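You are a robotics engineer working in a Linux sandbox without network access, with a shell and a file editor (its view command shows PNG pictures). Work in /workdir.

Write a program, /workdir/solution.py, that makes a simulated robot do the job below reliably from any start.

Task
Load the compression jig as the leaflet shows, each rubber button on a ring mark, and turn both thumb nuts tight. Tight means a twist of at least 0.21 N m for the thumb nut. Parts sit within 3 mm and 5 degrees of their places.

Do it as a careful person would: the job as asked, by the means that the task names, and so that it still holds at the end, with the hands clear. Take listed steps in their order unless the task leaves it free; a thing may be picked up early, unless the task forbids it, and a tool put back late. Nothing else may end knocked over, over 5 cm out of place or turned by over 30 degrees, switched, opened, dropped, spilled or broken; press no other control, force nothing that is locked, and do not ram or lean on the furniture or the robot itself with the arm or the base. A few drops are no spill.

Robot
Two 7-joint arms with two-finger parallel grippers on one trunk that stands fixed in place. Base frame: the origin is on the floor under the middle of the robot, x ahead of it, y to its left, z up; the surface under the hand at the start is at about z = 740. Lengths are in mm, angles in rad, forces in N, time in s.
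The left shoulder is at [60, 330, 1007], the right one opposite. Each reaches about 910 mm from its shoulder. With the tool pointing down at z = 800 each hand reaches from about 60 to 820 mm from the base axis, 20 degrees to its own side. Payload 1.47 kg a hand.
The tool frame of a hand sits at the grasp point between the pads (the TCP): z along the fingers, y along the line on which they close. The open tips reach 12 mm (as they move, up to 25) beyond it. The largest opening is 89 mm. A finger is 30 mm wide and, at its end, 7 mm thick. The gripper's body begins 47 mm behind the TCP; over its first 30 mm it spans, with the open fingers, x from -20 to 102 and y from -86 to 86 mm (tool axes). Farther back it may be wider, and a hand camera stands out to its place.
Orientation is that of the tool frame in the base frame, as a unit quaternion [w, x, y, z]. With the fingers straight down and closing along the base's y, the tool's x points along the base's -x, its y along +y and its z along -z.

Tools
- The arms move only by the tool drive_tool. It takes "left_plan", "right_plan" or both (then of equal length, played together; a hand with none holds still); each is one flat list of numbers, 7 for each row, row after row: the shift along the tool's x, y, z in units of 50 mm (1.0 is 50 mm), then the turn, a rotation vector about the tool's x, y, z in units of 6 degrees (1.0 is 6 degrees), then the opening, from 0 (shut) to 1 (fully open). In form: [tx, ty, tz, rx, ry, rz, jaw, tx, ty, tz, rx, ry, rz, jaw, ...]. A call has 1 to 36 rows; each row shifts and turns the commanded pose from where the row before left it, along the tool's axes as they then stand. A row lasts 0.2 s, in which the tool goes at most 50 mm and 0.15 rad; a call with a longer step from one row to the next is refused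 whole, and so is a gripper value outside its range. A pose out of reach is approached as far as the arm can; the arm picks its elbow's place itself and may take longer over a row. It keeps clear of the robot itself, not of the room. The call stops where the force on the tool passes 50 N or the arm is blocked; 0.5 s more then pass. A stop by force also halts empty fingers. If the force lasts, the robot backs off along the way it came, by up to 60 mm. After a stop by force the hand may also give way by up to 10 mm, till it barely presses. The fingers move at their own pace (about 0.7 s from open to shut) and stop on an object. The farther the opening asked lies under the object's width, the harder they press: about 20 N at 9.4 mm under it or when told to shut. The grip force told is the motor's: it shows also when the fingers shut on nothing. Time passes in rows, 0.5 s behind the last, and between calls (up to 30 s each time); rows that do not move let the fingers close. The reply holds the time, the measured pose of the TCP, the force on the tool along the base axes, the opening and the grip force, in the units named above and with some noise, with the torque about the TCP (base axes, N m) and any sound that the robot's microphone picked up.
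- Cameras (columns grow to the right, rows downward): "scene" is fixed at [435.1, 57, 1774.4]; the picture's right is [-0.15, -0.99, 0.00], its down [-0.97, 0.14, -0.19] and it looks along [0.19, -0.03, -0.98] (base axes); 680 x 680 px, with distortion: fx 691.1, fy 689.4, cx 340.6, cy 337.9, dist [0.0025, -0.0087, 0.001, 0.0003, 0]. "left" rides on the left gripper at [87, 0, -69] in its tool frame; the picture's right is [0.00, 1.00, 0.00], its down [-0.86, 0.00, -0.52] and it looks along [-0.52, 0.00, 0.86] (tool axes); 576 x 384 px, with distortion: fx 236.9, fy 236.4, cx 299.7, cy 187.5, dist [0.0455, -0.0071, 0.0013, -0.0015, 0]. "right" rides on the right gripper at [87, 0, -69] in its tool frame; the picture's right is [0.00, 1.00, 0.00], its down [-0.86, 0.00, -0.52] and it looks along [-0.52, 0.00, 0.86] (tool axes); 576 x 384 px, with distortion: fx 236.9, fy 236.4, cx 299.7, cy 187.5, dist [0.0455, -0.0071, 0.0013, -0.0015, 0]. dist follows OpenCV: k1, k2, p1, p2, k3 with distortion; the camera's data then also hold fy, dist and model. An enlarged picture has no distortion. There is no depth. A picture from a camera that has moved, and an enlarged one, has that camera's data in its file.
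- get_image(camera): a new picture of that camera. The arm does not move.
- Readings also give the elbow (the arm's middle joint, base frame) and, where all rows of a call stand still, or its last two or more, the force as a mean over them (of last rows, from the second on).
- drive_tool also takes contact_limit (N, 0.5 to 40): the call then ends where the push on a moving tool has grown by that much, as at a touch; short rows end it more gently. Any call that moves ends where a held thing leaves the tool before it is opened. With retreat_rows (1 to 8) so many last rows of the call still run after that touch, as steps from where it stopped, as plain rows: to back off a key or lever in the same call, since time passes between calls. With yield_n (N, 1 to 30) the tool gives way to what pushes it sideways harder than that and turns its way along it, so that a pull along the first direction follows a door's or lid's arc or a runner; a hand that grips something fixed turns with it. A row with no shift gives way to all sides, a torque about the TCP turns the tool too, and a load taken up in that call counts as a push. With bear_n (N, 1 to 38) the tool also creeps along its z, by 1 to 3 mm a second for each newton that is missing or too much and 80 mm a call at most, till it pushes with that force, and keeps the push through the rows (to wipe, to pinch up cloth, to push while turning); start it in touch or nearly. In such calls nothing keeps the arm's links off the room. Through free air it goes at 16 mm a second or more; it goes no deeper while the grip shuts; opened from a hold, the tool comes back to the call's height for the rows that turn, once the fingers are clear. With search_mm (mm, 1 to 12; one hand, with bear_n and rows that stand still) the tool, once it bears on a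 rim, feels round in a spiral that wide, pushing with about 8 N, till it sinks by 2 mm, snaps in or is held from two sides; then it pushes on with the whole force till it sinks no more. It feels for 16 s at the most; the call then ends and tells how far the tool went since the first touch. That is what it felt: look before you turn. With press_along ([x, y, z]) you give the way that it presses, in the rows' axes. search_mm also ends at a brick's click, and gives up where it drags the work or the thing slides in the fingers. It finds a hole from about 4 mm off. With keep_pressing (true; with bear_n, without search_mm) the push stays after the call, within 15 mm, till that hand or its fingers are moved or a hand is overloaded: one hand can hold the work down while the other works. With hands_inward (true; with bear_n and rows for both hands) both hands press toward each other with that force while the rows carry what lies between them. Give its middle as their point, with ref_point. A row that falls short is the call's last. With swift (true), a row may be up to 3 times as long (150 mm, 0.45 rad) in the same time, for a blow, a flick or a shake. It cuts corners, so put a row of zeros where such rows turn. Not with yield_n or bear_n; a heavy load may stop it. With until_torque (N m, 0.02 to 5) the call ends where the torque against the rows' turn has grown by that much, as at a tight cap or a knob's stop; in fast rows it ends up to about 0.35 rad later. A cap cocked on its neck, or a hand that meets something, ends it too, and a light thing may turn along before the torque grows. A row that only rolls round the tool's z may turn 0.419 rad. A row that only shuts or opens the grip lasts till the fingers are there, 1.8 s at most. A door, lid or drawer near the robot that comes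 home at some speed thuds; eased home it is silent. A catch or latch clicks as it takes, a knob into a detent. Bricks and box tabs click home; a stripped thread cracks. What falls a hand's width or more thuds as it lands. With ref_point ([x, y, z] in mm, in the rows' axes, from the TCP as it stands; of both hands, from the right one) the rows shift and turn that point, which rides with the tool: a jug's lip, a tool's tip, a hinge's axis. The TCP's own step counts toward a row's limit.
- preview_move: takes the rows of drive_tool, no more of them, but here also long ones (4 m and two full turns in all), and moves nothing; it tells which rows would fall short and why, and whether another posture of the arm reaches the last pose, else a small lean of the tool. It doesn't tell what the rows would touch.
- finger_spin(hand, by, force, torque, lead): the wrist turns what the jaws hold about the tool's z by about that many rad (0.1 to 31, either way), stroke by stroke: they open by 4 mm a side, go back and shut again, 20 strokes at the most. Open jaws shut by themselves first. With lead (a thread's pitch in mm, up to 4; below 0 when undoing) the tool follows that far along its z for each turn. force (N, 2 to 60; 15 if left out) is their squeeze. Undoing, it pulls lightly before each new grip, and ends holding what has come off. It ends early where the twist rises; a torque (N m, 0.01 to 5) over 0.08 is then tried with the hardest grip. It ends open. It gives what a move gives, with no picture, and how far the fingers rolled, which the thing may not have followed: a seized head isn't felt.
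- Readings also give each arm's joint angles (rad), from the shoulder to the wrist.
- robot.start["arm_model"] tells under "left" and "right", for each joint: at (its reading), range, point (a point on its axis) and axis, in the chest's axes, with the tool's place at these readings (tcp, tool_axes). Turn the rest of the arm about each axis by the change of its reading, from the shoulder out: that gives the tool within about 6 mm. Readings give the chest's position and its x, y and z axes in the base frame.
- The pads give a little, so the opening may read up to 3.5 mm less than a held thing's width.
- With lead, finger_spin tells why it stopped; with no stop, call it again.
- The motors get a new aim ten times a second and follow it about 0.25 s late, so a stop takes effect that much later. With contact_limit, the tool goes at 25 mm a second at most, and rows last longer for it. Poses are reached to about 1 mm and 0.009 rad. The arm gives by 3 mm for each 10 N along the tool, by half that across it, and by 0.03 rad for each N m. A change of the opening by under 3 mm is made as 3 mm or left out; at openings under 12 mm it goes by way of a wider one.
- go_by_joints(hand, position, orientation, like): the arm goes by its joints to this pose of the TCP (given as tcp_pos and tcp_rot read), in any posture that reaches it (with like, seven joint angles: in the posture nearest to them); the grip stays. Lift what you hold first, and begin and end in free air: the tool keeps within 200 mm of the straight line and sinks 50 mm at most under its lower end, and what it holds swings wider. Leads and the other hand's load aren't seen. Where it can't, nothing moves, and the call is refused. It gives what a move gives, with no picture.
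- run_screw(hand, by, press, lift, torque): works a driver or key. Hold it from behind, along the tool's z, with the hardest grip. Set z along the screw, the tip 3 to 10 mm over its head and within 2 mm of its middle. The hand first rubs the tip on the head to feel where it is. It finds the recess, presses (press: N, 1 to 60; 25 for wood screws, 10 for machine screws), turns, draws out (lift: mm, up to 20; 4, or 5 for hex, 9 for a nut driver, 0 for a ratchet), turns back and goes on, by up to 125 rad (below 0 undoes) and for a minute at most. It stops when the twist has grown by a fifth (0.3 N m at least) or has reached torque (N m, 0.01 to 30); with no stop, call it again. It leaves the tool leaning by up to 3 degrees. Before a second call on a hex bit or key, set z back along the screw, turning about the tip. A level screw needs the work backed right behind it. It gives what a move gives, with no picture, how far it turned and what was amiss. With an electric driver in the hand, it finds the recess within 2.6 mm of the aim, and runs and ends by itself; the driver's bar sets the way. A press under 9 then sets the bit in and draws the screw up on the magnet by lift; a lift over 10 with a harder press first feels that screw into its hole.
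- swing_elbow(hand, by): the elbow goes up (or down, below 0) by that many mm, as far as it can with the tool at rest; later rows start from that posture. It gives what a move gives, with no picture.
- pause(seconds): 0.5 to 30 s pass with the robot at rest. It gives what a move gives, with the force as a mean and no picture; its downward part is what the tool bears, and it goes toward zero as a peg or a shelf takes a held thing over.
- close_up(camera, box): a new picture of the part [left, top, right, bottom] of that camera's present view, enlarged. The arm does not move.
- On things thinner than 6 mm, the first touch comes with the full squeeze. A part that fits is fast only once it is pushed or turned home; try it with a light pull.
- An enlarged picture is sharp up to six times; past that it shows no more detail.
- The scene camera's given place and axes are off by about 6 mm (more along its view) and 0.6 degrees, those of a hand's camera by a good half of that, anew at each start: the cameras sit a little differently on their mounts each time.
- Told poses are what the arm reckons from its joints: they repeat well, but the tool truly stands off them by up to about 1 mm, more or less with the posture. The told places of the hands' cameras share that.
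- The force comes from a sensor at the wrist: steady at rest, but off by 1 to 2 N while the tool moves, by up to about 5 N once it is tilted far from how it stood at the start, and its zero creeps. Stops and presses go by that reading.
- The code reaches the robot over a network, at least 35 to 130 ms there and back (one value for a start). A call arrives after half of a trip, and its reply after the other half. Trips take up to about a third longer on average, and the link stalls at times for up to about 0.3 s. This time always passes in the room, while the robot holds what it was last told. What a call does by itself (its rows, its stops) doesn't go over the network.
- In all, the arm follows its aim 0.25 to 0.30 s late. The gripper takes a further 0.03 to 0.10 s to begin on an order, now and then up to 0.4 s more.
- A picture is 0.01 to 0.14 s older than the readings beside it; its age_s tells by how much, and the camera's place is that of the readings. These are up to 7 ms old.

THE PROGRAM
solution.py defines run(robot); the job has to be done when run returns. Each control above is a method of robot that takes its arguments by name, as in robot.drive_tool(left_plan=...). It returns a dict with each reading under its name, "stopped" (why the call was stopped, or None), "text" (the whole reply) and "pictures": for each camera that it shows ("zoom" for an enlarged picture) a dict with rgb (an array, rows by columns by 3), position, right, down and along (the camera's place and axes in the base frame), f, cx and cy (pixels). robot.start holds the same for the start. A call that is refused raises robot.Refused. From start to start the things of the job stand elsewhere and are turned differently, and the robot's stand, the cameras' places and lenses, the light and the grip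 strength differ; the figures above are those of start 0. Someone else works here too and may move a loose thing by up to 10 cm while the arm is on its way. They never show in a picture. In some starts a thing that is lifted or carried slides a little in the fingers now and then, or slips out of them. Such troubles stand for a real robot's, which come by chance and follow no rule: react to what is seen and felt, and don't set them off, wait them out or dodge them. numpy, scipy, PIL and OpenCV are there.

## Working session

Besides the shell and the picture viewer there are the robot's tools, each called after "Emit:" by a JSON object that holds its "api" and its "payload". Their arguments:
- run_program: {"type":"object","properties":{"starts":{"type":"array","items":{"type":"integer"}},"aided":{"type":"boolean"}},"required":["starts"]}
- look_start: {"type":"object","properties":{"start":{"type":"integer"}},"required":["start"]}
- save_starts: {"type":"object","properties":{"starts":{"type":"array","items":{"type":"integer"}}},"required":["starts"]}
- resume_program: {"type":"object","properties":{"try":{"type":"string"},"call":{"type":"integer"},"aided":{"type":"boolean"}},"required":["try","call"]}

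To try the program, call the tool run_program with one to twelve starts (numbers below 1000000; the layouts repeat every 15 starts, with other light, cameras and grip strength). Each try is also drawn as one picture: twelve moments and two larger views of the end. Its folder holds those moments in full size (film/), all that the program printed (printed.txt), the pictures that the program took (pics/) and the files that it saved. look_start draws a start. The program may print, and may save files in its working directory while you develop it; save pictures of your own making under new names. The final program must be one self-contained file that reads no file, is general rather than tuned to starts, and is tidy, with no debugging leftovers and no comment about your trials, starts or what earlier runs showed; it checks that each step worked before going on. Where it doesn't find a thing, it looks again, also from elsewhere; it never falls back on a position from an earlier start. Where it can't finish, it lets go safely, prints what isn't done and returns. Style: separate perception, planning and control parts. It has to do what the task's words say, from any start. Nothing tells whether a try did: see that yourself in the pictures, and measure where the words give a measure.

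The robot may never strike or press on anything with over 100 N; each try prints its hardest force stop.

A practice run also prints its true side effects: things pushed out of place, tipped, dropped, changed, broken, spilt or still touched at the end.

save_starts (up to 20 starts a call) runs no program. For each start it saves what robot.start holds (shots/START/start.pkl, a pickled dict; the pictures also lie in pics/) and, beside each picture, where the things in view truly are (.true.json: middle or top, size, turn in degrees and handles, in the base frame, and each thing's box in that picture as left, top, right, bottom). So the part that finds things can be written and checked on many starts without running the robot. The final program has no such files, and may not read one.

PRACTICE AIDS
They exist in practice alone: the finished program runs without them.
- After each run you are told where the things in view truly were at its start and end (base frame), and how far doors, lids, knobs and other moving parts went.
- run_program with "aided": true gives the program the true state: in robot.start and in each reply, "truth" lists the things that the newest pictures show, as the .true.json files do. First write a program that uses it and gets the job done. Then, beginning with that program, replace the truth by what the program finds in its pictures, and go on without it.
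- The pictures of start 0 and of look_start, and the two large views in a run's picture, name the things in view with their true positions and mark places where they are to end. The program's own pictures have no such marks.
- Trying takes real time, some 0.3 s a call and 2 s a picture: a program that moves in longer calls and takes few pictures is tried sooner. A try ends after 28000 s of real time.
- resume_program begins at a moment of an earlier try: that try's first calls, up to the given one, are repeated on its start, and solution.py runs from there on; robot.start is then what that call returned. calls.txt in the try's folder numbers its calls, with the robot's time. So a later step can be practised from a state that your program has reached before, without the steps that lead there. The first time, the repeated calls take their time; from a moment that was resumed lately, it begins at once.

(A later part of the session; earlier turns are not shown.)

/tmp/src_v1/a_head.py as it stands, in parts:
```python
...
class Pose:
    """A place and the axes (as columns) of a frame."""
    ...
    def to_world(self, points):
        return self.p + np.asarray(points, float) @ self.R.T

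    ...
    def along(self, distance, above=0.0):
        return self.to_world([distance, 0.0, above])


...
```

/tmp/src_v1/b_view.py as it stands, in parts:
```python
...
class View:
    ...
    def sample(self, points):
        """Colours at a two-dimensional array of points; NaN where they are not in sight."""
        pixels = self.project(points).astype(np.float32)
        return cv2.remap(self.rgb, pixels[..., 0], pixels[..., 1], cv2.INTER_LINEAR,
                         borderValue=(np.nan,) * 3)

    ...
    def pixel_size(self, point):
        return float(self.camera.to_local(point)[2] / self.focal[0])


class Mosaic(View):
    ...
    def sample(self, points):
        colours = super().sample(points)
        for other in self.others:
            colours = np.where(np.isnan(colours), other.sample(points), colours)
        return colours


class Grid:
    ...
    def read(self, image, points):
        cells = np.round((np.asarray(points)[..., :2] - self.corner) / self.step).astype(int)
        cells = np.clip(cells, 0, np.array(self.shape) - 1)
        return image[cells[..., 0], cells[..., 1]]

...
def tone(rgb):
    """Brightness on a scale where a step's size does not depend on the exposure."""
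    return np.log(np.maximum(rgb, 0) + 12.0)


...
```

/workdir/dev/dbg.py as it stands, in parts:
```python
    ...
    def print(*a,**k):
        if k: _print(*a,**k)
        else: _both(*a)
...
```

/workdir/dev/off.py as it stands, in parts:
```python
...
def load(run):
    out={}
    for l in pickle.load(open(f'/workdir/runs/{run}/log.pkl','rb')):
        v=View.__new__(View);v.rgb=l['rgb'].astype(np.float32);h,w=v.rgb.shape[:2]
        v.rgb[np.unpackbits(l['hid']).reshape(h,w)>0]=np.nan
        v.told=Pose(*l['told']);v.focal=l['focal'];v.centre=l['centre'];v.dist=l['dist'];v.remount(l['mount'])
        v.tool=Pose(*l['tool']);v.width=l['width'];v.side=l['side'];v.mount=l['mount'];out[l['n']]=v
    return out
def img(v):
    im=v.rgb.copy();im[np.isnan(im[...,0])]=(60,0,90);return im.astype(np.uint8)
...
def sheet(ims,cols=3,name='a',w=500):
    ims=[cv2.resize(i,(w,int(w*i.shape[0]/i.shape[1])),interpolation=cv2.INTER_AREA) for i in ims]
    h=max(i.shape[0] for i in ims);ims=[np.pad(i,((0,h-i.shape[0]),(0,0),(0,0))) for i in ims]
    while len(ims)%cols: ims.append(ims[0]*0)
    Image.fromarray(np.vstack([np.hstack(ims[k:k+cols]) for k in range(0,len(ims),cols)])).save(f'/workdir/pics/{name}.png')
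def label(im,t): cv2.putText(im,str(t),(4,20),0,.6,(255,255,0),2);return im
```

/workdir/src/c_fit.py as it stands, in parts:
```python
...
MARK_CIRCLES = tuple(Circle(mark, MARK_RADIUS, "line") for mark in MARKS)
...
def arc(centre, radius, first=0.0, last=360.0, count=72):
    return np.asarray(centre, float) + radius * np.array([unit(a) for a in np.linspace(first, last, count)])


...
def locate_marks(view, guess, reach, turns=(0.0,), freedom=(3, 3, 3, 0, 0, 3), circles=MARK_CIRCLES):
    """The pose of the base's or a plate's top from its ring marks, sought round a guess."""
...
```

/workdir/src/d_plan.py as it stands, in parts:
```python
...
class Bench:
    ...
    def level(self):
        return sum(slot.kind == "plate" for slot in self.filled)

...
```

```bash
cd /workdir; head -40 runs/020_start4011/log.txt | cut -c1-260; echo; head -22 runs/020_start4005/log.txt | cut -c1-260; python - <<'EOF'
exec(open('/workdir/dev/off.py').read())
V=load('020_start4011');W=load('020_start4005');print(list(V)[:12],list(W)[:12])
sheet([label(img(V[n]),n) for n in list(V)[:6]]+[label(img(W[n]),n) for n in list(W)[:3]],3,w=576)
EOF
```

```text
  #1 drive l t4 n19 [329.6 429.6 929.8] F [0.2, 0.2, 0.1] T [-0.01, 0.02, 0.02] w 88.7 0.1 j4,7 2.688 -1.227  
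  #2 drive r t9 n19 [ 329.7 -429.9  930.1] F [0.2, 0.2, 0.4] T [-0.03, 0.03, 0.0] w 88.7 0.1 j4,7 2.667 -0.951  
    = survey_bench nut(541,-102)0.98 nut(662,-101)0.98 red(625,-220)0.97 red(688,-238)0.96 red(740,-187)0.95 bla(592,-162)0.95 gre(676,-156)0.94 gre(754,-263)0.94 gre(675,-338)0.94 bla(539,-201)0.93 bla(800,-198)0.93 spa(588,-115)0.83 spa(659,-4)0.83 spa(538,1
  #5 drive l t15 n19 [697.6 -12.8 886.1] F [0.0, 0.1, 0.0] T [-0.01, 0.0, 0.02] w 88.7 0.2 j4,7 0.761 1.164  
  #6 look l f237
    = locate_marks [761.55 -16.19 752.91] [ -3.83 -19.33  -3.09] [0.   0.   0.11] q1.00
  #7 drive l t19 n13 [703.9  28.8 871.9] F [0.0, -0.2, 0.1] T [0.03, 0.02, 0.01] w 88.7 0.0 j4,7 1.529 -0.335  
  #8 look l f237
    = locate_marks [758.76 -17.59 753.73] [ -5.23 -16.54  -2.27] [0.   0.   0.25] q1.00
  #9 drive l t22 n12 [694.4  25.3 883.7] F [0.2, 0.1, 0.0] T [0.01, 0.04, 0.0] w 88.7 0.0 j4,7 0.75 -1.381  
  #10 look l f237
    = locate_marks [756.77 -13.85 753.63] [ -1.49 -14.55  -2.37] [0.   0.   0.23] q0.86
    = calibrate_mount [-2.99  1.75 -3.3 ] [-1.63  1.24  4.11] [759.4  -14.58 756.93] 89.98329130296591 0.04182916191491337
  #11 drive l t26 n18 [331.5 430.4 930.5] F [0.3, -0.1, -0.1] T [0.02, 0.05, 0.01] w 88.7 0.1 j4,7 2.679 -1.576  
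  #12 drive r t31 n19 [711.1 -15.3 880. ] F [0.3, 0.0, -0.1] T [0.01, 0.05, 0.0] w 88.7 0.1 j4,7 0.752 1.004  
  #13 look r f237
    = locate_marks [758.63 -17.69 759.75] [-3.12  0.78  3.75] [ 0.    0.   -0.44] q0.94
  #14 drive r t34 n13 [719.7 -53.4 872.7] F [0.2, 0.2, -0.1] T [-0.02, 0.02, -0.01] w 88.7 0.2 j4,7 1.497 -0.674  
  #15 look r f237
    = locate_marks [760.94 -14.5  760.23] [ 0.07 -1.53  4.23] [ 0.   0.  -0.4] q0.82
  #16 drive r t37 n12 [706.5 -52.6 883.2] F [0.1, 0.1, 0.3] T [-0.02, 0.02, 0.01] w 88.7 0.1 j4,7 0.759 -1.531  
  #17 look r f237
    = locate_marks [759.42 -10.52 759.27] [ 4.06 -0.02  3.27] [ 0.    0.   -0.44] q0.26
!! Setback: the jig's ring marks do not show
  #18 drive r t42 n18 [ 329.3 -429.4  929.1] F [0.0, -0.1, -0.3] T [0.01, 0.0, 0.0] w 88.7 0.2 j4,7 2.693 -1.243  
    = survey_bench nut(542,-102)0.97 nut(662,-101)0.97 red(625,-220)0.96 red(688,-239)0.96 red(740,-186)0.95 gre(676,-156)0.95 bla(592,-162)0.95 gre(676,-338)0.94 bla(539,-201)0.94 gre(754,-263)0.94 bla(800,-198)0.92 spa(659,-4)0.85 spa(588,-115)0.83 spa(574,-
  #21 drive r t47 n19 [705.8  -5.9 883.7] F [-0.3, 0.2, 0.4] T [-0.02, -0.04, 0.0] w 88.7 0.0 j4,7 0.775 1.162  
  #22 look r f237
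    = locate_marks [758.41 -17.99 759.05] [ -5.63 -16.19   3.05] [ 0.    0.   -0.48] q0.94
  #23 drive r t51 n13 [702.  -52.  871.8] F [0.1, 0.0, 0.1] T [0.0, 0.03, 0.0] w 88.7 0.1 j4,7 1.592 -0.339  
  #24 look r f237
    = locate_marks [760.84 -14.76 760.3 ] [ -2.41 -18.63   4.3 ] [ 0.    0.   -0.46] q0.76
  #25 drive r t54 n12 [702.1 -44.4 884.3] F [0.1, -0.2, 0.2] T [0.03, 0.01, 0.01] w 88.7 0.0 j4,7 0.777 -1.377  
  #26 look r f237
    = locate_marks [759.26 -10.58 759.25] [  1.78 -17.05   3.25] [ 0.    0.   -0.47] q0.22
!! Setback: the jig's ring marks do not show
  #27 drive r t58 n18 [ 330.9 -429.8  931.5] F [0.3, -0.2, 0.1] T [0.03, 0.05, -0.01] w 88.7 0.1 j4,7 2.683 -1.576  
    = survey_bench nut(662,-101)0.97 nut(541,-102)0.97 red(625,-220)0.96 red(688,-238)0.96 red(740,-187)0.95 gre(676,-156)0.95 bla(592,-162)0.94 gre(754,-263)0.94 gre(676,-338)0.94 bla(539,-201)0.93 bla(800,-198)0.92 spa(659,-4)0.83 spa(574,-29)0.83 spa(538,11
  #30 drive r t64 n19 [706.6  -7.  882.5] F [0.2, -0.3, -0.1] T [0.03, 0.02, -0.01] w 88.7 0.1 j4,7 0.754 1.304  
  #31 look r f237

  #1 drive l t4 n19 [329.1 430.3 930.4] F [-0.1, 0.0, 0.0] T [-0.01, -0.02, -0.01] w 88.7 0.1 j4,7 2.683 -1.098  
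  #2 drive r t9 n19 [ 329.7 -430.   929.8] F [-0.2, -0.1, -0.3] T [0.01, -0.03, 0.01] w 88.7 0.2 j4,7 2.658 -0.841  
    = survey_bench nut(616,-77)0.98 nut(520,-77)0.98 red(739,-145)0.96 red(735,-308)0.95 red(688,-222)0.95 gre(755,-260)0.94 bla(555,-136)0.94 bla(604,-162)0.94 gre(685,-169)0.94 gre(512,-186)0.94 bla(845,-218)0.92 spa(519,57)0.81 spa(661,20)0.81 spa(605,103)0
  #5 drive l t15 n19 [703.5  -3.6 879.3] F [-0.1, -0.2, 0.2] T [0.02, -0.02, 0.0] w 88.7 0.0 j4,7 0.738 1.096  
  #6 look l f237
    = locate_marks [757.1  -12.32 758.8 ] [-11.84 -15.05   2.8 ] [0.   0.   0.01] q0.82
  #7 drive l t18 n13 [702.1  40.6 872.1] F [0.0, -0.1, 0.0] T [-0.02, 0.0, 0.01] w 88.7 0.1 j4,7 1.564 -0.485  
  #8 look l f237
    = locate_marks [759.92 -14.04 759.71] [-13.56 -17.88   3.71] [ 0.    0.   -0.02] q0.91
  #9 drive l t22 n12 [697.9  34.9 883.8] F [0.0, 0.0, 0.0] T [-0.01, -0.01, -0.01] w 88.7 0.1 j4,7 0.787 -1.445  
  #10 look l f237
    = locate_marks [759.85 -18.04 759.32] [-17.56 -17.81   3.32] [ 0.  0. -0.] q0.59
!! Setback: the jig's ring marks do not show
  #11 drive l t26 n18 [329.5 429.8 932.1] F [0.0, 0.0, 0.1] T [-0.01, 0.0, 0.0] w 88.7 0.1 j4,7 2.69 -1.415  
    = survey_bench nut(616,-77)0.98 nut(520,-77)0.98 red(739,-145)0.96 red(735,-308)0.96 red(688,-222)0.95 gre(755,-260)0.94 bla(604,-162)0.94 gre(512,-186)0.94 bla(555,-136)0.94 gre(685,-170)0.93 bla(845,-217)0.93 spa(605,103)0.81 spa(661,20)0.81 spa(633,-27)
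  #14 drive l t32 n19 [702.5  -4.4 881.9] F [0.0, -0.1, 0.1] T [0.02, -0.01, -0.01] w 88.7 0.0 j4,7 0.717 1.241  
  #15 look l f237
    = locate_marks [757.29 -12.37 759.27] [-11.89 -15.24   3.27] [0.   0.   0.02] q0.82
  #16 drive l t35 n13 [703.   40.5 870.8] F [0.0, 0.1, 0.0] T [-0.03, -0.01, -0.01] w 88.7 0.0 j4,7 1.55 -0.14  
  #17 look l f237
    = locate_marks [760.2  -14.39 759.86] [-13.91 -18.16   3.86] [ 0.    0.   -0.02] q0.89
  #18 drive l t38 n12 [697.4  34.7 884.4] F [-0.1, 0.0, 0.5] T [0.0, -0.03, -0.01] w 88.7 0.0 j4,7 0.756 -1.314  
[6, 8, 10, 13, 15, 17, 22, 24, 26, 31, 33, 35] [6, 8, 10, 15, 17, 19, 24, 26, 28, 33, 35, 37]
```

View /workdir/pics/a.png

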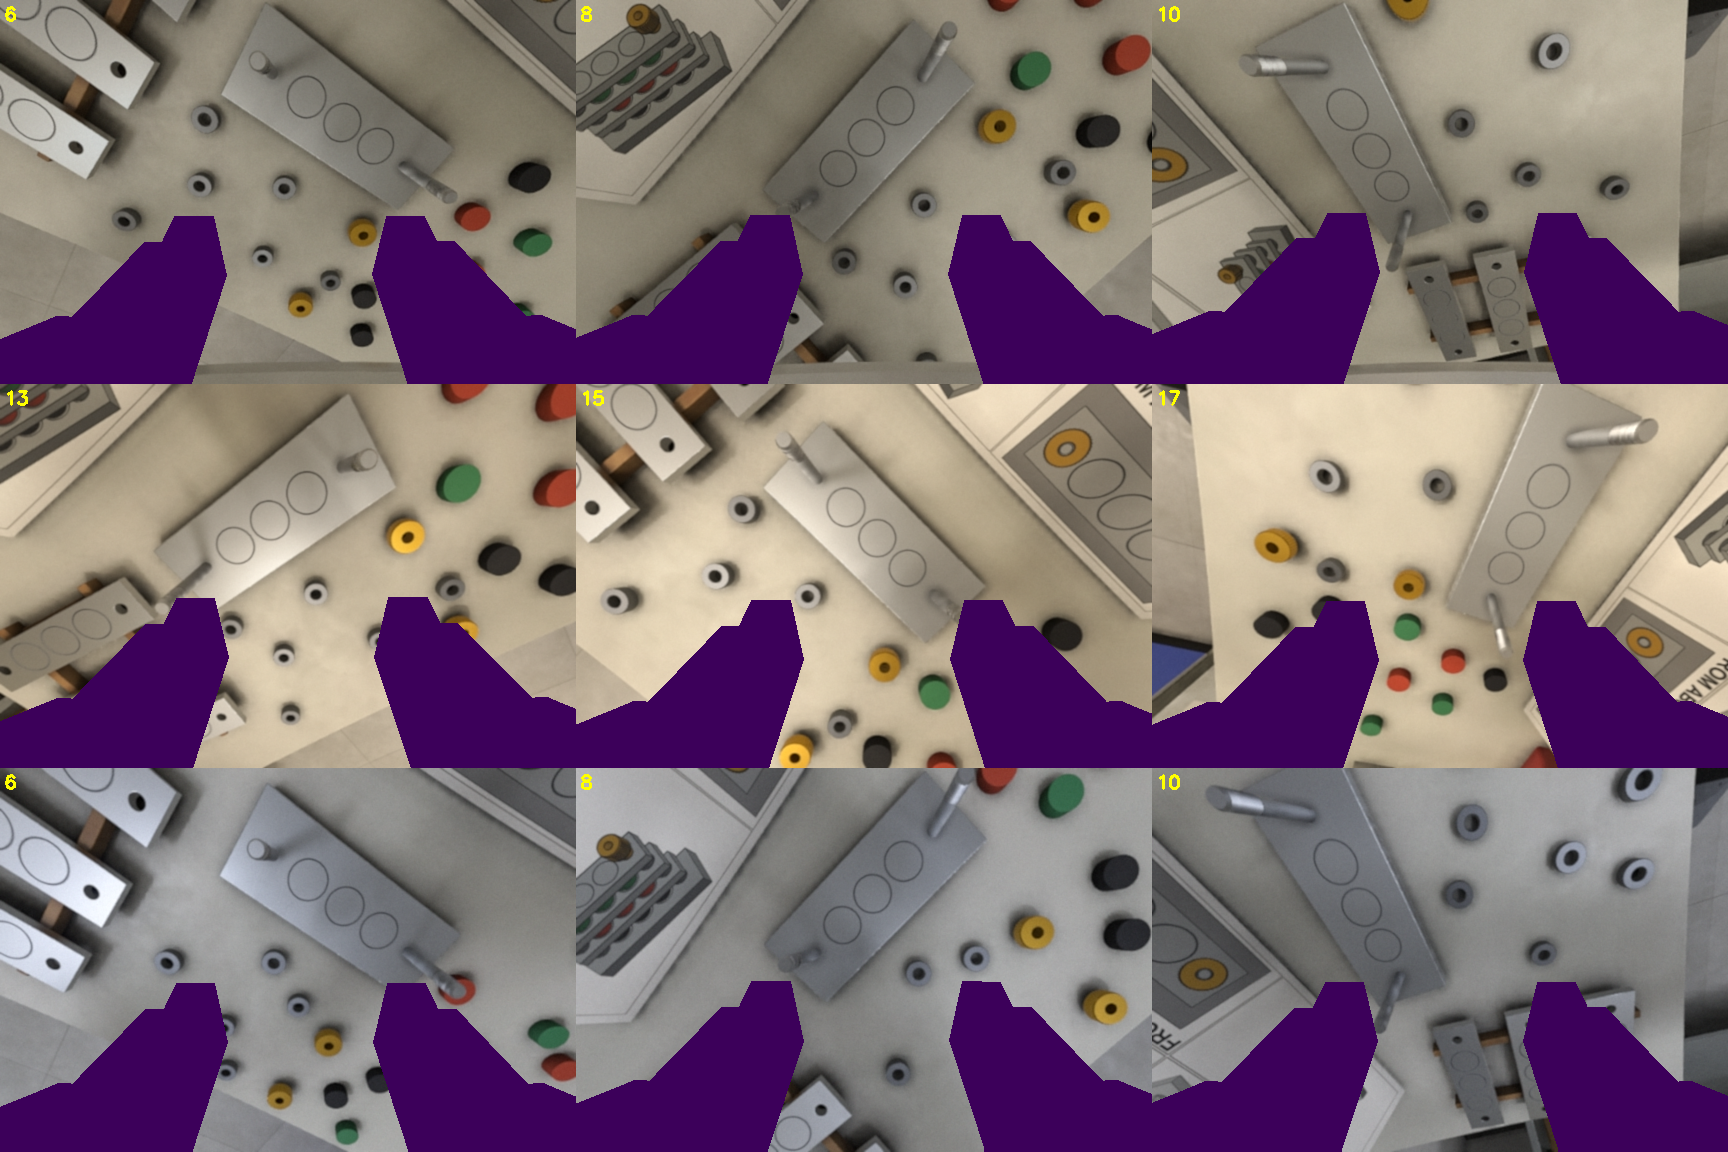

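```bash
cd /workdir; cat > dev/t4.py <<'EOF'
exec(open('/workdir/dev/off.py').read())
for run in ['020_start4011','020_start4005','020_start4006','020_start4009']:
    V=load(run)
    for n in list(V)[:6]:
        v=V[n]
        pose,q=locate_marks(v,Pose.level([758,-15,756],90),24,(-3,0,3),(5,5,8,0,0,3))
        c=MARK_CIRCLES[0]
        out=[]
        for c in MARK_CIRCLES:
            span=1.5;count=60
            pixel=v.pixel_size(pose.along(c.along));step=pixel/2
            offsets=np.arange(-span-3*pixel,span+3*pixel,step)
            spokes=arc(np.zeros(3),1.0,0,360,3*count+1)[:-1]
            pts=pose.to_world([c.along,0,0]+spokes[:,None]*(c.radius+offsets)[:,None])
            prof=tone(v.sample(pts)).reshape(count,3,-1,3).mean(1)
            width=max(.3,.8*pixel)/step
            r=ndimage.gaussian_filter1d(prof.mean(-1),width,axis=1,order=2,truncate=3)*width**2
            out.append(np.percentile(r[:,abs(offsets)<=span].max(1),[5,50,95]))
            pts=pose.to_world([c.along,0,0]+spokes[:,None]*(c.radius-7+offsets)[:,None])
            prof=tone(v.sample(pts)).reshape(count,3,-1,3).mean(1)
            r=ndimage.gaussian_filter1d(prof.mean(-1),width,axis=1,order=2,truncate=3)*width**2
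            bg=np.percentile(r[:,abs(offsets)<=span].max(1),[50,95])
        print(run,n,'q%.2f'%q,'px%.2f'%pixel,np.array(out).ravel()*100,'bg',bg*100)
EOF
python dev/t4.py; grep -n "Setback" runs/020_start4005/log.txt | head; awk '/#110 /,/#222 /' runs/020_start4005/log.txt | cut -c1-220
```

```text
020_start4011 6 q1.00 px0.85 [ 4.98  6.67  9.74  4.66  7.12  9.61  4.96  7.34 10.  ] bg [-2.84 -2.55]
020_start4011 8 q1.00 px0.92 [5.61 7.56 9.26 5.74 6.89 9.32 5.48 7.21 8.71] bg [-2.69 -2.45]
020_start4011 10 q0.86 px0.97 [4.97 6.58 9.13 3.31 5.99 8.78 2.61 5.12 6.55] bg [-2.66 -2.1 ]
020_start4011 13 q0.94 px0.88 [4.85 6.2  8.64 4.36 5.45 7.79 3.33 4.9  6.63] bg [-3.23 -3.08]
020_start4011 15 q0.82 px0.87 [2.65 4.12 5.44 3.96 4.73 5.65 3.32 4.96 6.08] bg [-3.29 -3.08]
020_start4011 17 q0.26 px0.80 [0.96 2.65 4.03 1.46 3.06 4.04 3.17 4.17 5.61] bg [-3.16 -2.95]
020_start4005 6 q0.82 px0.82 [2.7  4.3  6.64 3.14 5.12 7.   4.67 5.93 8.19] bg [-2.96 -2.6 ]
020_start4005 8 q0.91 px0.89 [2.91 4.71 6.19 4.56 5.46 6.32 3.74 4.87 5.96] bg [-2.77 -2.4 ]
020_start4005 10 q0.59 px0.93 [3.38 4.9  6.57 2.85 4.03 5.34 1.75 3.6  4.62] bg [-2.57 -2.14]
020_start4005 15 q0.82 px0.83 [2.53 4.28 6.49 3.28 5.17 6.96 4.54 5.82 7.17] bg [-2.95 -2.65]
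020_start4005 17 q0.89 px0.88 [2.54 4.35 5.85 4.16 5.4  6.5  3.99 5.41 6.45] bg [-2.81 -2.44]
020_start4005 19 q0.49 px0.93 [3.02 4.94 6.62 2.76 3.92 5.69 1.16 3.12 4.06] bg [-2.7  -2.23]
020_start4006 6 q1.00 px0.86 [12.34 16.92 22.79 10.26 17.08 23.79 12.9  18.02 23.98] bg [-3.11 -2.95]
020_start4006 8 q1.00 px0.94 [13.08 18.37 25.03 11.82 17.91 25.27 11.57 15.89 22.16] bg [-2.92 -2.65]
020_start4006 10 q1.00 px0.99 [ 9.91 14.5  19.04  8.61 13.54 18.93  7.47 11.83 20.48] bg [-2.9  -2.69]
020_start4006 13 q1.00 px0.92 [11.58 14.07 17.18  9.25 12.15 14.36  9.03 11.53 15.15] bg [-3.14 -2.86]
020_start4006 15 q1.00 px0.90 [ 6.76  8.68 12.53  6.9  10.71 13.34  8.21 11.27 13.56] bg [-3.01 -2.75]
020_start4006 17 q0.98 px0.83 [ 4.54  7.63 10.57  4.74  8.01 11.7   6.02  9.41 13.47] bg [-2.86 -2.53]
020_start4009 6 q1.00 px0.83 [10.99 15.16 20.85 11.07 17.48 21.8  16.09 18.95 23.43] bg [-2.97 -2.62]
020_start4009 8 q1.00 px0.91 [12.88 17.48 21.45 12.32 16.72 21.53 10.35 14.73 19.37] bg [-2.85 -2.37]
020_start4009 10 q1.00 px0.94 [ 9.1  14.54 19.88  7.93 13.72 20.43  7.45 11.74 14.3 ] bg [-2.72 -2.36]
020_start4009 13 q1.00 px0.92 [ 7.1   8.82 11.03  6.12  8.1   9.62  5.2   7.68  9.56] bg [-3.1  -2.81]
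020_start4009 15 q1.00 px0.90 [4.62 6.44 7.94 5.07 7.29 8.96 5.64 7.14 9.  ] bg [-3.04 -2.65]
020_start4009 17 q0.83 px0.83 [2.17 4.69 7.05 2.93 5.53 8.02 4.42 6.16 7.98] bg [-2.84 -2.43]
13:!! Setback: the jig's ring marks do not show
25:!! Setback: the jig's ring marks do not show
37:!! Setback: the jig's ring marks do not show
181:!! Setback: the jaws did not close on the black part
305:!! Setback: the black part met something on its way down
338:!! Setback: the black part met something on its way down
438:!! Setback: the black part met something on its way down
539:!! Setback: the black part met something on its way down
572:!! Setback: the black part met something on its way down
663:!! Setback: the black part met something on its way down
  #110 drive l t216 n5 [ 616.9 -174.   787.8] F [0.1, 0.0, 0.1] T [0.0, 0.01, 0.01] w 39.3 0.1 j4,7 1.244 -0.461  
  #111 drive l t217 n7 [ 617.1 -174.1  770.6] F [0.1, -0.1, 0.1] T [0.0, 0.01, 0.0] w 38.8 0.1 j4,7 1.232 -0.469 {'contact_limit': 4.0} 
  #112 drive l t219 n1 [ 617.1 -174.3  771. ] F [0.0, 0.1, 0.8] T [-0.02, 0.03, -0.01] w 27.5 26.8 j4,7 1.234 -0.469  
  #113 drive l t220 n4 [ 617.  -174.6  794.7] F [0.2, 0.1, 0.1] T [-0.02, 0.04, -0.02] w 27.5 26.6 j4,7 1.244 -0.452  
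  #114 drive l t223 n11 [710.2   4.  871.5] F [0.0, -0.1, 0.2] T [0.0, -0.01, 0.0] w 27.5 27.2 j4,7 1.096 -1.464  
  #115 look l f587
    = locate_round_part black [711.94   2.07 851.24] [-1.    1.33 -1.77] [0. 0. 0.] q0.40
    = locate_marks [717.53  -1.93 756.  ] [-2.22  0.16  0.  ] [0.   0.   0.19] q0.61
  #116 drive l t226 n10 [715.8 -39.1 804. ] F [0.1, 0.1, 0.4] T [-0.01, 0.02, 0.0] w 27.5 27.2 j4,7 0.927 -1.421  
  #117 drive l t228 n8 [715.2 -37.9 788.1] F [0.1, 0.0, 0.2] T [-0.02, 0.0, 0.01] w 27.5 27.0 j4,7 0.937 -1.429 {'contact_limit': 3.0} 
  #118 drive l t229 n1 [715.1 -38.1 788.5] F [0.0, 0.0, 0.3] T [0.0, -0.01, 0.01] w 39.3 0.0 j4,7 0.937 -1.429  
  #119 drive l t231 n7 [715.5 -38.4 863.7] F [0.0, 0.3, 0.2] T [-0.05, -0.02, -0.01] w 39.3 0.0 j4,7 0.904 -1.361  
    = plan_filling r black(859,-231)>(717,0) l24 h10/69 d0 r20.0/9.4
  #120 drive l t235 n20 [328.1 428.6 930.1] F [-0.1, -0.1, 0.1] T [0.01, -0.03, 0.0] w 39.3 0.1 j4,7 2.66 -0.853  
  #121 drive r t240 n19 [ 855.9 -232.6  829.9] F [-0.1, 0.2, 0.0] T [-0.04, -0.02, -0.02] w 39.3 0.1 j4,7 0.826 -0.33  
  #122 look r f237
    = find_kind bla(861,-233)0.95
    = locate_round_part black [ 860.71 -233.42  752.5 ] [-0.69 -0.02  0.  ] [0. 0. 0.] q0.87
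    = find_round_parts bla(862,-233)0.96
  #123 drive r t241 n5 [ 857.4 -235.2  787.8] F [-0.1, 0.3, -0.3] T [-0.04, -0.02, -0.02] w 39.3 0.2 j4,7 0.791 -0.34  
  #124 drive r t244 n8 [ 856.5 -233.4  770. ] F [0.0, 0.0, 0.1] T [-0.01, 0.01, 0.0] w 39.3 0.1 j4,7 0.785 -0.34 {'contact_limit': 4.0} 
  #125 drive r t245 n1 [ 856.6 -233.4  770.1] F [0.0, 0.2, -0.1] T [-0.04, -0.01, -0.02] w 0.0 20.1 j4,7 0.764 -0.333  
!! Setback: the jaws did not close on the black part
  #126 drive r t246 n1 [ 856.6 -233.4  770.1] F [0.1, 0.4, 0.1] T [-0.07, 0.01, -0.03] w 20.1 0.1 j4,7 0.764 -0.333  
  #127 drive r t250 n21 [ 328.4 -428.3  927.5] F [0.1, 0.0, 0.0] T [-0.02, 0.02, -0.01] w 20.1 0.1 j4,7 2.684 -0.969  
  #128 drive r t255 n18 [673.    1.1 882.6] F [-0.1, 0.2, -0.2] T [-0.04, -0.02, -0.02] w 88.7 0.1 j4,7 1.47 0.456  
  #129 look r f434
    = locate_jig [716.69  -2.32 756.  ] 89.9 [-2.62  1.    0.  ] [0.  0.  0.8] q0.65
    = spacer_score q0.54
    = spacer_score q0.57
    = find_round_parts bla(715,-39)0.91
    = locate_round_part black [715.32 -38.63 768.5 ] [0.03 0.09 0.  ] [0. 0. 0.] q0.82
  #130 drive r t260 n18 [ 329.6 -430.9  928.9] F [0.1, 0.2, -0.2] T [-0.04, 0.02, -0.02] w 88.7 0.0 j4,7 2.67 -0.977  
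    = survey_bench nut(631,-91)0.98 nut(535,-91)0.98 red(753,-159)0.96 red(703,-236)0.95 bla(806,-148)0.94 gre(527,-200)0.94 gre(700,-183)0.94 red(749,-322)0.94 gre(770,-273)0.94 bla(570,-149)0.93 spa(582,11)0.82 spa(529
    = plan_filling l black(715,-38)>(716,-40) l24 h-80/-80 d0 r10.9/9.3
  #133 drive l t266 n20 [716.1 -34.3 846.2] F [-0.1, 0.2, 0.5] T [-0.02, -0.01, 0.0] w 39.3 0.0 j4,7 1.002 -0.836  
  #134 look l f237
    = find_kind bla(717,-42)0.97
    = locate_round_part black [717.02 -41.03 768.5 ] [-0.1  0.6  0. ] [0. 0. 0.] q0.89
    = find_round_parts bla(717,-42)0.97
  #135 drive l t268 n5 [716.  -37.3 802.9] F [0.0, 0.2, 0.7] T [0.0, 0.01, -0.01] w 39.3 0.0 j4,7 0.997 -0.853  
  #136 drive l t270 n7 [716.3 -37.7 786.5] F [0.0, 0.0, 0.4] T [0.0, 0.0, -0.01] w 39.3 0.1 j4,7 0.993 -0.86 {'contact_limit': 4.0} 
  #137 drive l t271 n1 [716.3 -37.8 786.7] F [0.0, 0.2, 0.8] T [-0.01, 0.03, -0.01] w 27.5 27.0 j4,7 0.993 -0.86  
  #138 drive l t272 n4 [715.7 -38.  810.9] F [0.0, 0.0, 0.2] T [-0.02, 0.0, -0.01] w 27.5 27.3 j4,7 0.997 -0.853  
  #139 drive l t274 n6 [709.9   0.6 871.8] F [0.1, -0.1, 0.3] T [0.0, 0.02, -0.01] w 27.5 26.8 j4,7 1.127 -0.85  
  #140 look l f590
    = locate_round_part black [711.49  -1.87 852.92] [-0.63  1.24 -0.68] [0. 0. 0.] q0.43
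    = locate_marks [718.28  -2.18 756.  ] [ 0.14 -1.6   0.  ] [ 0.    0.   -0.57] q0.57
  #141 drive l t277 n10 [716.  -37.8 802.6] F [0.1, 0.0, 0.4] T [-0.01, 0.02, -0.01] w 27.5 26.2 j4,7 0.998 -0.845  
  #142 drive l t279 n8 [716.1 -37.8 787.3] F [-0.1, 0.4, 0.5] T [-0.04, -0.02, -0.01] w 27.5 26.4 j4,7 0.995 -0.852 {'contact_limit': 3.0} 
  #143 drive l t280 n1 [716.2 -37.7 787.3] F [-0.2, -0.1, 0.6] T [0.02, -0.03, 0.0] w 39.3 0.1 j4,7 0.995 -0.852  
  #144 drive l t282 n7 [716.7 -37.9 863.5] F [-0.2, 0.1, 0.6] T [0.0, -0.02, 0.01] w 39.3 0.1 j4,7 0.958 -0.838  
    = plan_filling r black(806,-148)>(716,-2) l16 h10/69 d0 r20.0/9.8
  #145 drive l t287 n20 [329.4 430.7 931. ] F [0.2, 0.1, 0.5] T [-0.02, 0.04, 0.0] w 39.3 0.1 j4,7 2.67 -1.775  
  #146 drive r t291 n19 [ 804.8 -148.8  827.8] F [0.0, -0.1, 0.2] T [0.01, 0.02, -0.01] w 39.3 0.1 j4,7 0.897 -0.171  
  #147 look r f237
    = find_kind bla(806,-149)0.95
    = locate_round_part black [ 806.37 -149.31  752.5 ] [ 0.37 -0.11  0.  ] [0. 0. 0.] q0.89
    = find_round_parts bla(806,-149)0.93 red(754,-160)0.95
  #148 drive r t293 n5 [ 805.4 -149.5  786.2] F [0.0, 0.2, 0.1] T [-0.06, 0.01, -0.02] w 39.3 0.1 j4,7 0.894 -0.175  
  #149 drive r t295 n7 [ 804.6 -149.5  770.1] F [-0.1, 0.1, 0.1] T [-0.02, 0.0, -0.01] w 39.3 0.0 j4,7 0.894 -0.194 {'contact_limit': 4.0} 
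  #150 drive r t296 n1 [ 804.6 -149.3  770.1] F [-0.1, 0.1, 0.2] T [-0.02, 0.0, -0.02] w 27.5 26.7 j4,7 0.894 -0.194  
  #151 drive r t297 n4 [ 805.  -149.1  793.9] F [0.2, 0.2, -0.3] T [-0.04, 0.03, -0.02] w 27.5 27.2 j4,7 0.894 -0.187  
  #152 drive r t300 n12 [705.8 -31.4 871.8] F [0.0, 0.1, 0.0] T [-0.03, 0.0, -0.01] w 27.5 27.0 j4,7 1.176 -1.126  
  #153 look r f448
    = locate_round_part black [704.82 -28.52 853.05] [ 0.57  1.88 -1.16] [0. 0. 0.] q0.37
    = locate_marks [716.34  -0.94 756.  ] [1.38 0.35 0.  ] [0.   0.   0.07] q1.00
  #154 drive r t303 n10 [717.3  -4.7 801.7] F [0.1, 0.2, -0.1] T [-0.05, 0.02, -0.01] w 27.5 26.8 j4,7 1.061 -1.108  
  #155 drive r t305 n8 [717.2  -3.9 787. ] F [0.5, 0.3, 0.1] T [-0.07, 0.08, 0.01] w 27.5 26.9 j4,7 1.061 -1.114 {'contact_limit': 3.0} 
  #156 drive r t306 n1 [717.1  -3.8 787. ] F [0.4, 0.4, 0.2] T [-0.07, 0.07, 0.01] w 39.3 0.1 j4,7 1.061 -1.114  
  #157 drive r t308 n7 [717.8  -3.5 863.7] F [0.1, 0.2, 0.1] T [-0.05, 0.03, 0.0] w 39.3 0.0 j4,7 0.995 -1.068  
    = plan_filling r black(570,-149)>(716,35) l20 h20/79 d0 r18.4/8.1
  #158 drive r t310 n9 [ 568.  -149.9  827.6] F [0.0, 0.5, 0.0] T [-0.08, 0.01, -0.03] w 39.3 0.0 j4,7 2.239 -0.531  
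  #159 look r f237
    = find_kind bla(568,-150)0.93
    = locate_round_part black [ 568.66 -149.25  752.5 ] [0.46 0.35 0.  ] [0. 0. 0.] q0.87
    = find_round_parts bla(570,-149)0.93 nut(630,-92)0.96
  #160 drive r t312 n5 [ 567.4 -150.   787.8] F [0.0, 0.4, 0.1] T [-0.08, 0.01, -0.02] w 39.3 0.1 j4,7 2.225 -0.646  
  #161 drive r t314 n8 [ 567.3 -150.2  769.5] F [0.0, 0.6, 0.4] T [-0.1, 0.03, -0.04] w 39.3 0.0 j4,7 2.21 -0.707 {'contact_limit': 4.0} 
  #162 drive r t315 n1 [ 567.3 -150.1  769.6] F [0.2, 0.4, 0.7] T [-0.08, 0.05, -0.03] w 27.5 26.9 j4,7 2.21 -0.707  
  #163 drive r t317 n4 [ 567.  -150.   794.2] F [0.1, 0.2, -0.3] T [-0.02, 0.02, -0.02] w 27.5 26.8 j4,7 2.231 -0.618  
  #164 drive r t320 n12 [710.1   0.7 870.4] F [0.2, 0.2, 0.3] T [-0.06, 0.04, 0.0] w 27.5 26.9 j4,7 1.044 -1.26  
  #165 look r f573
    = locate_round_part black [708.89   3.26 851.64] [ 0.84  1.63 -1.64] [0. 0. 0.] q0.37
    = locate_marks [716.57  -0.65 756.  ] [1.67 0.11 0.  ] [0. 0. 0.] q1.00
  #166 drive r t322 n10 [718.1  35.2 802.3] F [0.4, 0.1, 0.3] T [-0.04, 0.05, 0.02] w 27.5 27.0 j4,7 0.897 -1.223  
  #167 drive r t325 n8 [718.   34.7 787.2] F [0.3, 0.3, 0.2] T [-0.06, 0.05, 0.02] w 27.5 27.0 j4,7 0.901 -1.234 {'contact_limit': 3.0} 
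  #168 drive r t326 n1 [718.   34.9 787.6] F [0.3, 0.0, 0.1] T [-0.01, 0.05, 0.01] w 39.3 0.1 j4,7 0.897 -1.237  
  #169 drive r t328 n7 [717.8  34.1 863.4] F [0.4, 0.2, -0.1] T [-0.04, 0.07, 0.01] w 39.3 0.0 j4,7 0.848 -1.194  
  #170 drive r t332 n20 [ 329.  -429.4  930.6] F [-0.1, 0.2, 0.1] T [-0.04, 0.0, 0.0] w 39.3 0.2 j4,7 2.674 -1.037  
  #171 drive l t336 n18 [673.4  -0.8 880.5] F [0.2, 0.1, 0.3] T [-0.02, 0.05, -0.02] w 88.7 0.1 j4,7 1.421 0.101  
  #172 look l f428
    = locate_jig [718.16   0.66 756.  ] 89.1 [ 2.98 -1.47  0.  ] [ 0.   0.  -0.8] q0.64
    = locate_marks [716.87  -0.83 777.03] [-1.52  1.26  0.53] [ 0.    0.   -0.28] q0.21
    = spacer_score q0.60
    = spacer_score q0.59
    = find_round_parts bla(718,-0)0.96 bla(717,-38)0.96 bla(720,36)0.93
    = locate_round_part black [717.87  -0.1  768.5 ] [-0.28 -0.06  0.  ] [0. 0. 0.] q0.87
    = locate_round_part black [716.67 -37.81 768.5 ] [-0.08  0.03  0.  ] [0. 0. 0.] q0.84
    = locate_round_part black [718.79  36.58 768.5 ] [-0.77  0.22  0.  ] [0. 0. 0.] q0.82
    = plan_filling r black(718,36)>(718,38) l24 h80/79 d0 r10.4/9.3
  #173 drive l t342 n18 [329.3 430.7 928. ] F [0.4, 0.0, 0.3] T [-0.02, 0.05, -0.01] w 88.7 0.0 j4,7 2.681 -1.765  
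  #174 drive r t347 n20 [717.6  33.  843.9] F [0.3, 0.1, 0.2] T [-0.03, 0.05, 0.02] w 39.3 0.0 j4,7 0.967 -1.29  
  #175 look r f237
    = find_kind bla(717,38)0.92 bla(719,5)0.74
    = locate_round_part black [717.17  38.19 768.5 ] [0.19 0.41 0.  ] [0. 0. 0.] q0.84
    = find_round_parts bla(718,40)0.93 bla(717,-0)0.89 bla(716,-30)0.76
  #176 drive r t348 n5 [716.6  34.6 803.9] F [0.0, 0.2, 0.1] T [-0.05, 0.0, 0.0] w 39.3 0.0 j4,7 0.974 -1.339  
  #177 drive r t351 n8 [716.9  34.7 786. ] F [0.2, 0.4, 0.3] T [-0.09, 0.03, 0.01] w 39.3 0.0 j4,7 0.972 -1.351 {'contact_limit': 4.0} 
  #178 drive r t352 n1 [716.9  34.7 786.2] F [0.0, 0.4, 0.7] T [-0.11, 0.02, 0.0] w 27.5 26.9 j4,7 0.972 -1.351  
  #179 drive r t353 n4 [717.1  34.8 810.2] F [0.3, 0.1, 0.0] T [-0.04, 0.04, 0.01] w 27.5 27.0 j4,7 0.972 -1.33  
  #180 drive r t355 n6 [709.9  -2.8 871.7] F [0.3, 0.2, 0.3] T [-0.06, 0.06, 0.02] w 27.5 26.6 j4,7 1.134 -1.346  
  #181 look r f584
    = locate_round_part black [708.79  -0.02 852.  ] [-1.02  1.58 -2.01] [0. 0. 0.] q0.38
    = locate_marks [716.    -1.04 756.  ] [-1.73  2.13  0.  ] [0. 0. 0.] q1.00
  #182 drive r t357 n10 [718.2  34.6 802.7] F [0.5, 0.1, 0.3] T [-0.05, 0.08, 0.02] w 27.5 26.6 j4,7 0.984 -1.321  
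  #183 drive r t360 n8 [717.7  34.1 787.9] F [0.4, 0.1, 0.4] T [-0.05, 0.06, 0.02] w 27.5 27.1 j4,7 0.99 -1.335 {'contact_limit': 3.0} 
  #184 drive r t361 n1 [717.6  34.  788.3] F [0.6, 0.3, 0.5] T [-0.07, 0.09, 0.03] w 39.3 0.1 j4,7 0.991 -1.335  
  #185 drive r t362 n7 [717.7  34.1 863.4] F [0.1, 0.0, 0.4] T [-0.04, 0.02, 0.0] w 39.3 0.1 j4,7 0.948 -1.26  
  #186 drive r t367 n20 [ 330.7 -431.   933.1] F [0.3, -0.1, 0.3] T [0.0, 0.06, 0.0] w 39.3 0.0 j4,7 2.66 -1.012  
  #187 drive l t371 n18 [674.2   3.1 880.8] F [-0.1, 0.0, 0.2] T [0.0, 0.0, 0.0] w 88.7 0.0 j4,7 1.433 0.091  
  #188 look l f428
    = locate_jig [717.61  -3.53 756.  ] 89.1 [-4.2   0.48  0.  ] [0. 0. 0.] q0.66
    = locate_marks [716.57  -1.07 776.02] [ 2.44  1.07 -0.48] [ 0.    0.   -0.32] q0.19
    = spacer_score q0.58
    = spacer_score q0.62
    = find_round_parts bla(716,-38)0.97 bla(717,-1)0.96 bla(718,36)0.95 spa(718,70)0.54
    = locate_round_part black [716.33 -38.17 768.5 ] [ 0.12 -0.34  0.  ] [0. 0. 0.] q0.85
    = locate_round_part black [717.17  -0.47 768.5 ] [0.26 0.26 0.  ] [0. 0. 0.] q0.85
    = locate_round_part black [718.07  35.89 768.5 ] [-0.24  0.22  0.  ] [0. 0. 0.] q0.85
    = plan_filling l black(717,0)>(717,-41) l24 h-90/-80 d0 r11.6/5.0
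  #189 drive l t376 n14 [716.6   3.3 844.8] F [0.1, -0.1, 0.5] T [0.01, 0.01, -0.01] w 38.8 0.0 j4,7 0.93 -1.571  
  #190 look l f237
    = find_kind bla(718,-3)0.95 bla(717,-39)0.79 bla(718,32)0.78
    = locate_round_part black [718.04  -2.73 768.5 ] [-0.33  0.75  0.  ] [0. 0. 0.] q0.82
    = find_round_parts bla(717,-39)0.98 bla(718,-3)0.97 bla(718,36)0.90
  #191 drive l t378 n5 [718.2   1.  804. ] F [0.4, -0.1, 0.6] T [0.02, 0.04, -0.03] w 38.8 0.0 j4,7 0.932 -1.597  
  #192 drive l t380 n8 [718.6   1.1 785.4] F [-0.1, -0.1, 0.6] T [0.01, -0.02, 0.0] w 38.8 0.1 j4,7 0.927 -1.611 {'contact_limit': 4.0} 
  #193 drive l t381 n1 [718.9   0.8 786.4] F [0.1, 0.1, 1.4] T [-0.01, 0.02, -0.02] w 27.5 27.0 j4,7 0.927 -1.611  
  #194 drive l t382 n4 [718.6   1.1 810.6] F [-0.1, -0.1, 0.6] T [0.02, -0.01, 0.01] w 27.5 27.0 j4,7 0.922 -1.59  
  #195 drive l t384 n5 [711.1  -0.2 871.5] F [0.4, -0.3, 0.4] T [0.04, 0.05, -0.01] w 27.5 27.3 j4,7 1.061 -1.436  
  #196 look l f589
    = locate_round_part black [712.42  -2.8  851.26] [-0.74  1.05 -2.33] [0. 0. 0.] q0.34
    = locate_marks [717.59  -2.04 756.  ] [1.49 0.04 0.  ] [0.   0.   0.53] q0.71
  #197 drive l t387 n10 [715.9 -38.1 804.8] F [0.1, 0.0, 0.5] T [0.0, 0.02, 0.0] w 27.5 26.9 j4,7 0.948 -1.401  
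  #198 drive l t388 n9 [715.7 -37.9 798.8] F [0.1, 0.1, 1.4] T [0.01, 0.03, -0.01] w 27.5 26.7 j4,7 0.946 -1.407 {'contact_limit': 3.0} {'stopped': "stopped in row 6 (left hand): the force on the tool changed by as much 
!! Setback: the black part met something on its way down
  #199 drive l t391 n9 [717.4   0.3 802.5] F [0.3, 0.2, 0.5] T [-0.02, 0.04, 0.0] w 27.5 26.6 j4,7 0.937 -1.604  
  #200 drive l t393 n7 [718.5   0.7 788.9] F [0.1, 0.0, 0.5] T [0.01, 0.01, 0.01] w 27.5 26.6 j4,7 0.918 -1.616 {'contact_limit': 3.0} 
  #201 drive l t394 n1 [718.6   0.7 789.1] F [0.0, -0.2, 0.5] T [0.03, 0.0, 0.0] w 39.3 0.0 j4,7 0.918 -1.616  
  #202 drive l t395 n4 [719.3   0.4 815.1] F [-0.1, 0.0, 0.4] T [0.0, -0.01, 0.01] w 39.3 0.2 j4,7 0.908 -1.593  
  #203 drive l t400 n20 [326.8 428.4 930.2] F [0.4, 0.0, 0.6] T [0.0, 0.07, -0.01] w 39.3 0.0 j4,7 2.67 -0.888  
  #204 drive r t404 n18 [672.2  -2.6 881. ] F [0.2, 0.3, 0.2] T [-0.04, 0.04, -0.01] w 88.7 0.1 j4,7 1.487 0.475  
  #205 look r f429
    = locate_jig [716.8   -2.34 756.  ] 89.9 [1.18 0.83 0.  ] [0.  0.  0.8] q0.64
    = spacer_score q0.53
    = spacer_score q0.56
    = find_round_parts bla(719,-2)0.95 bla(717,38)0.91 bla(716,-38)0.89
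    = locate_round_part black [718.68  -1.2  768.5 ] [-0.22  0.44  0.  ] [0. 0. 0.] q0.85
    = locate_round_part black [717.    37.07 768.5 ] [ 0.2  -0.49  0.  ] [0. 0. 0.] q0.85
    = locate_round_part black [716.09 -38.41 768.5 ] [-0.   -0.36  0.  ] [0. 0. 0.] q0.83
  #206 drive r t409 n18 [ 327.8 -429.2  928.2] F [0.4, 0.2, 0.2] T [-0.04, 0.06, 0.0] w 88.7 0.1 j4,7 2.683 -1.004  
    = survey_bench nut(631,-91)0.98 nut(535,-91)0.97 red(753,-159)0.95 red(703,-236)0.95 red(749,-322)0.95 gre(527,-200)0.94 gre(700,-183)0.94 gre(770,-273)0.93 spa(529,-22)0.80 spa(582,11)0.79 spa(619,90)0.79 spa(534,43
    = plan_filling l black(718,-1)>(716,-40) l24 h-90/-70 d0 r10.2/5.0
  #209 drive l t416 n20 [718.5   1.8 843.5] F [0.3, -0.1, 0.9] T [0.02, 0.04, -0.02] w 39.3 0.2 j4,7 0.906 -1.576  
  #210 look l f237
    = find_kind bla(719,-4)0.96 bla(719,32)0.79 bla(717,-39)0.77
    = locate_round_part black [719.53  -4.18 768.5 ] [0.25 0.02 0.  ] [0. 0. 0.] q0.86
    = find_round_parts bla(717,-39)0.99 bla(720,-4)0.97 bla(719,35)0.87
  #211 drive l t417 n5 [719.7   0.2 804. ] F [0.3, 0.1, 1.0] T [0.02, 0.05, 0.0] w 39.3 0.1 j4,7 0.892 -1.595  
  #212 drive l t419 n8 [719.5  -1.1 786.3] F [0.2, 0.0, 0.9] T [0.01, 0.01, -0.01] w 39.3 0.1 j4,7 0.892 -1.609 {'contact_limit': 4.0} 
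  #213 drive l t421 n1 [719.3  -1.3 786.3] F [0.2, 0.1, 0.7] T [0.01, 0.03, -0.01] w 27.5 27.3 j4,7 0.892 -1.607  
  #214 drive l t422 n4 [719.3  -1.2 809.8] F [0.0, 0.0, 0.5] T [0.0, 0.0, -0.01] w 27.5 26.1 j4,7 0.89 -1.59  
  #215 drive l t424 n6 [702.6  -1.5 872.2] F [0.1, 0.0, 0.5] T [0.0, 0.03, 0.0] w 27.5 27.0 j4,7 1.234 -1.312  
  #216 look l f587
    = locate_round_part black [704.48  -2.22 852.22] [-1.58  1.52 -2.18] [0. 0. 0.] q0.39
    = locate_marks [717.75  -2.05 756.  ] [ 0.3  -0.95  0.  ] [ 0.    0.   -0.39] q0.72
  #217 drive l t426 n10 [716.3 -39.3 803.2] F [0.3, -0.2, 0.6] T [0.02, 0.06, -0.01] w 27.5 26.9 j4,7 1.065 -1.271  
  #218 drive l t428 n8 [716.  -39.3 798.6] F [-0.2, 0.0, 1.2] T [0.02, 0.06, 0.01] w 27.5 26.7 j4,7 1.068 -1.276 {'contact_limit': 3.0} {'stopped': "stopped in row 5 (left hand): the force on the tool changed by as much 
!! Setback: the black part met something on its way down
  #219 drive l t431 n10 [717.2  -2.3 802. ] F [0.4, 0.0, 0.6] T [0.01, 0.05, -0.03] w 27.5 27.4 j4,7 0.899 -1.599  
  #220 drive l t433 n7 [717.9  -3.3 789. ] F [0.1, -0.1, 0.4] T [0.02, 0.02, 0.0] w 27.5 26.7 j4,7 0.892 -1.607 {'contact_limit': 3.0} 
  #221 drive l t434 n1 [717.9  -3.4 789. ] F [0.3, -0.1, 0.7] T [0.02, 0.04, -0.01] w 39.3 0.0 j4,7 0.892 -1.607  
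  #222 drive l t435 n4 [718.2  -3.5 814.7] F [0.2, -0.1, 0.6] T [0.01, 0.03, -0.01] w 39.3 0.0 j4,7 0.902 -1.597  
```

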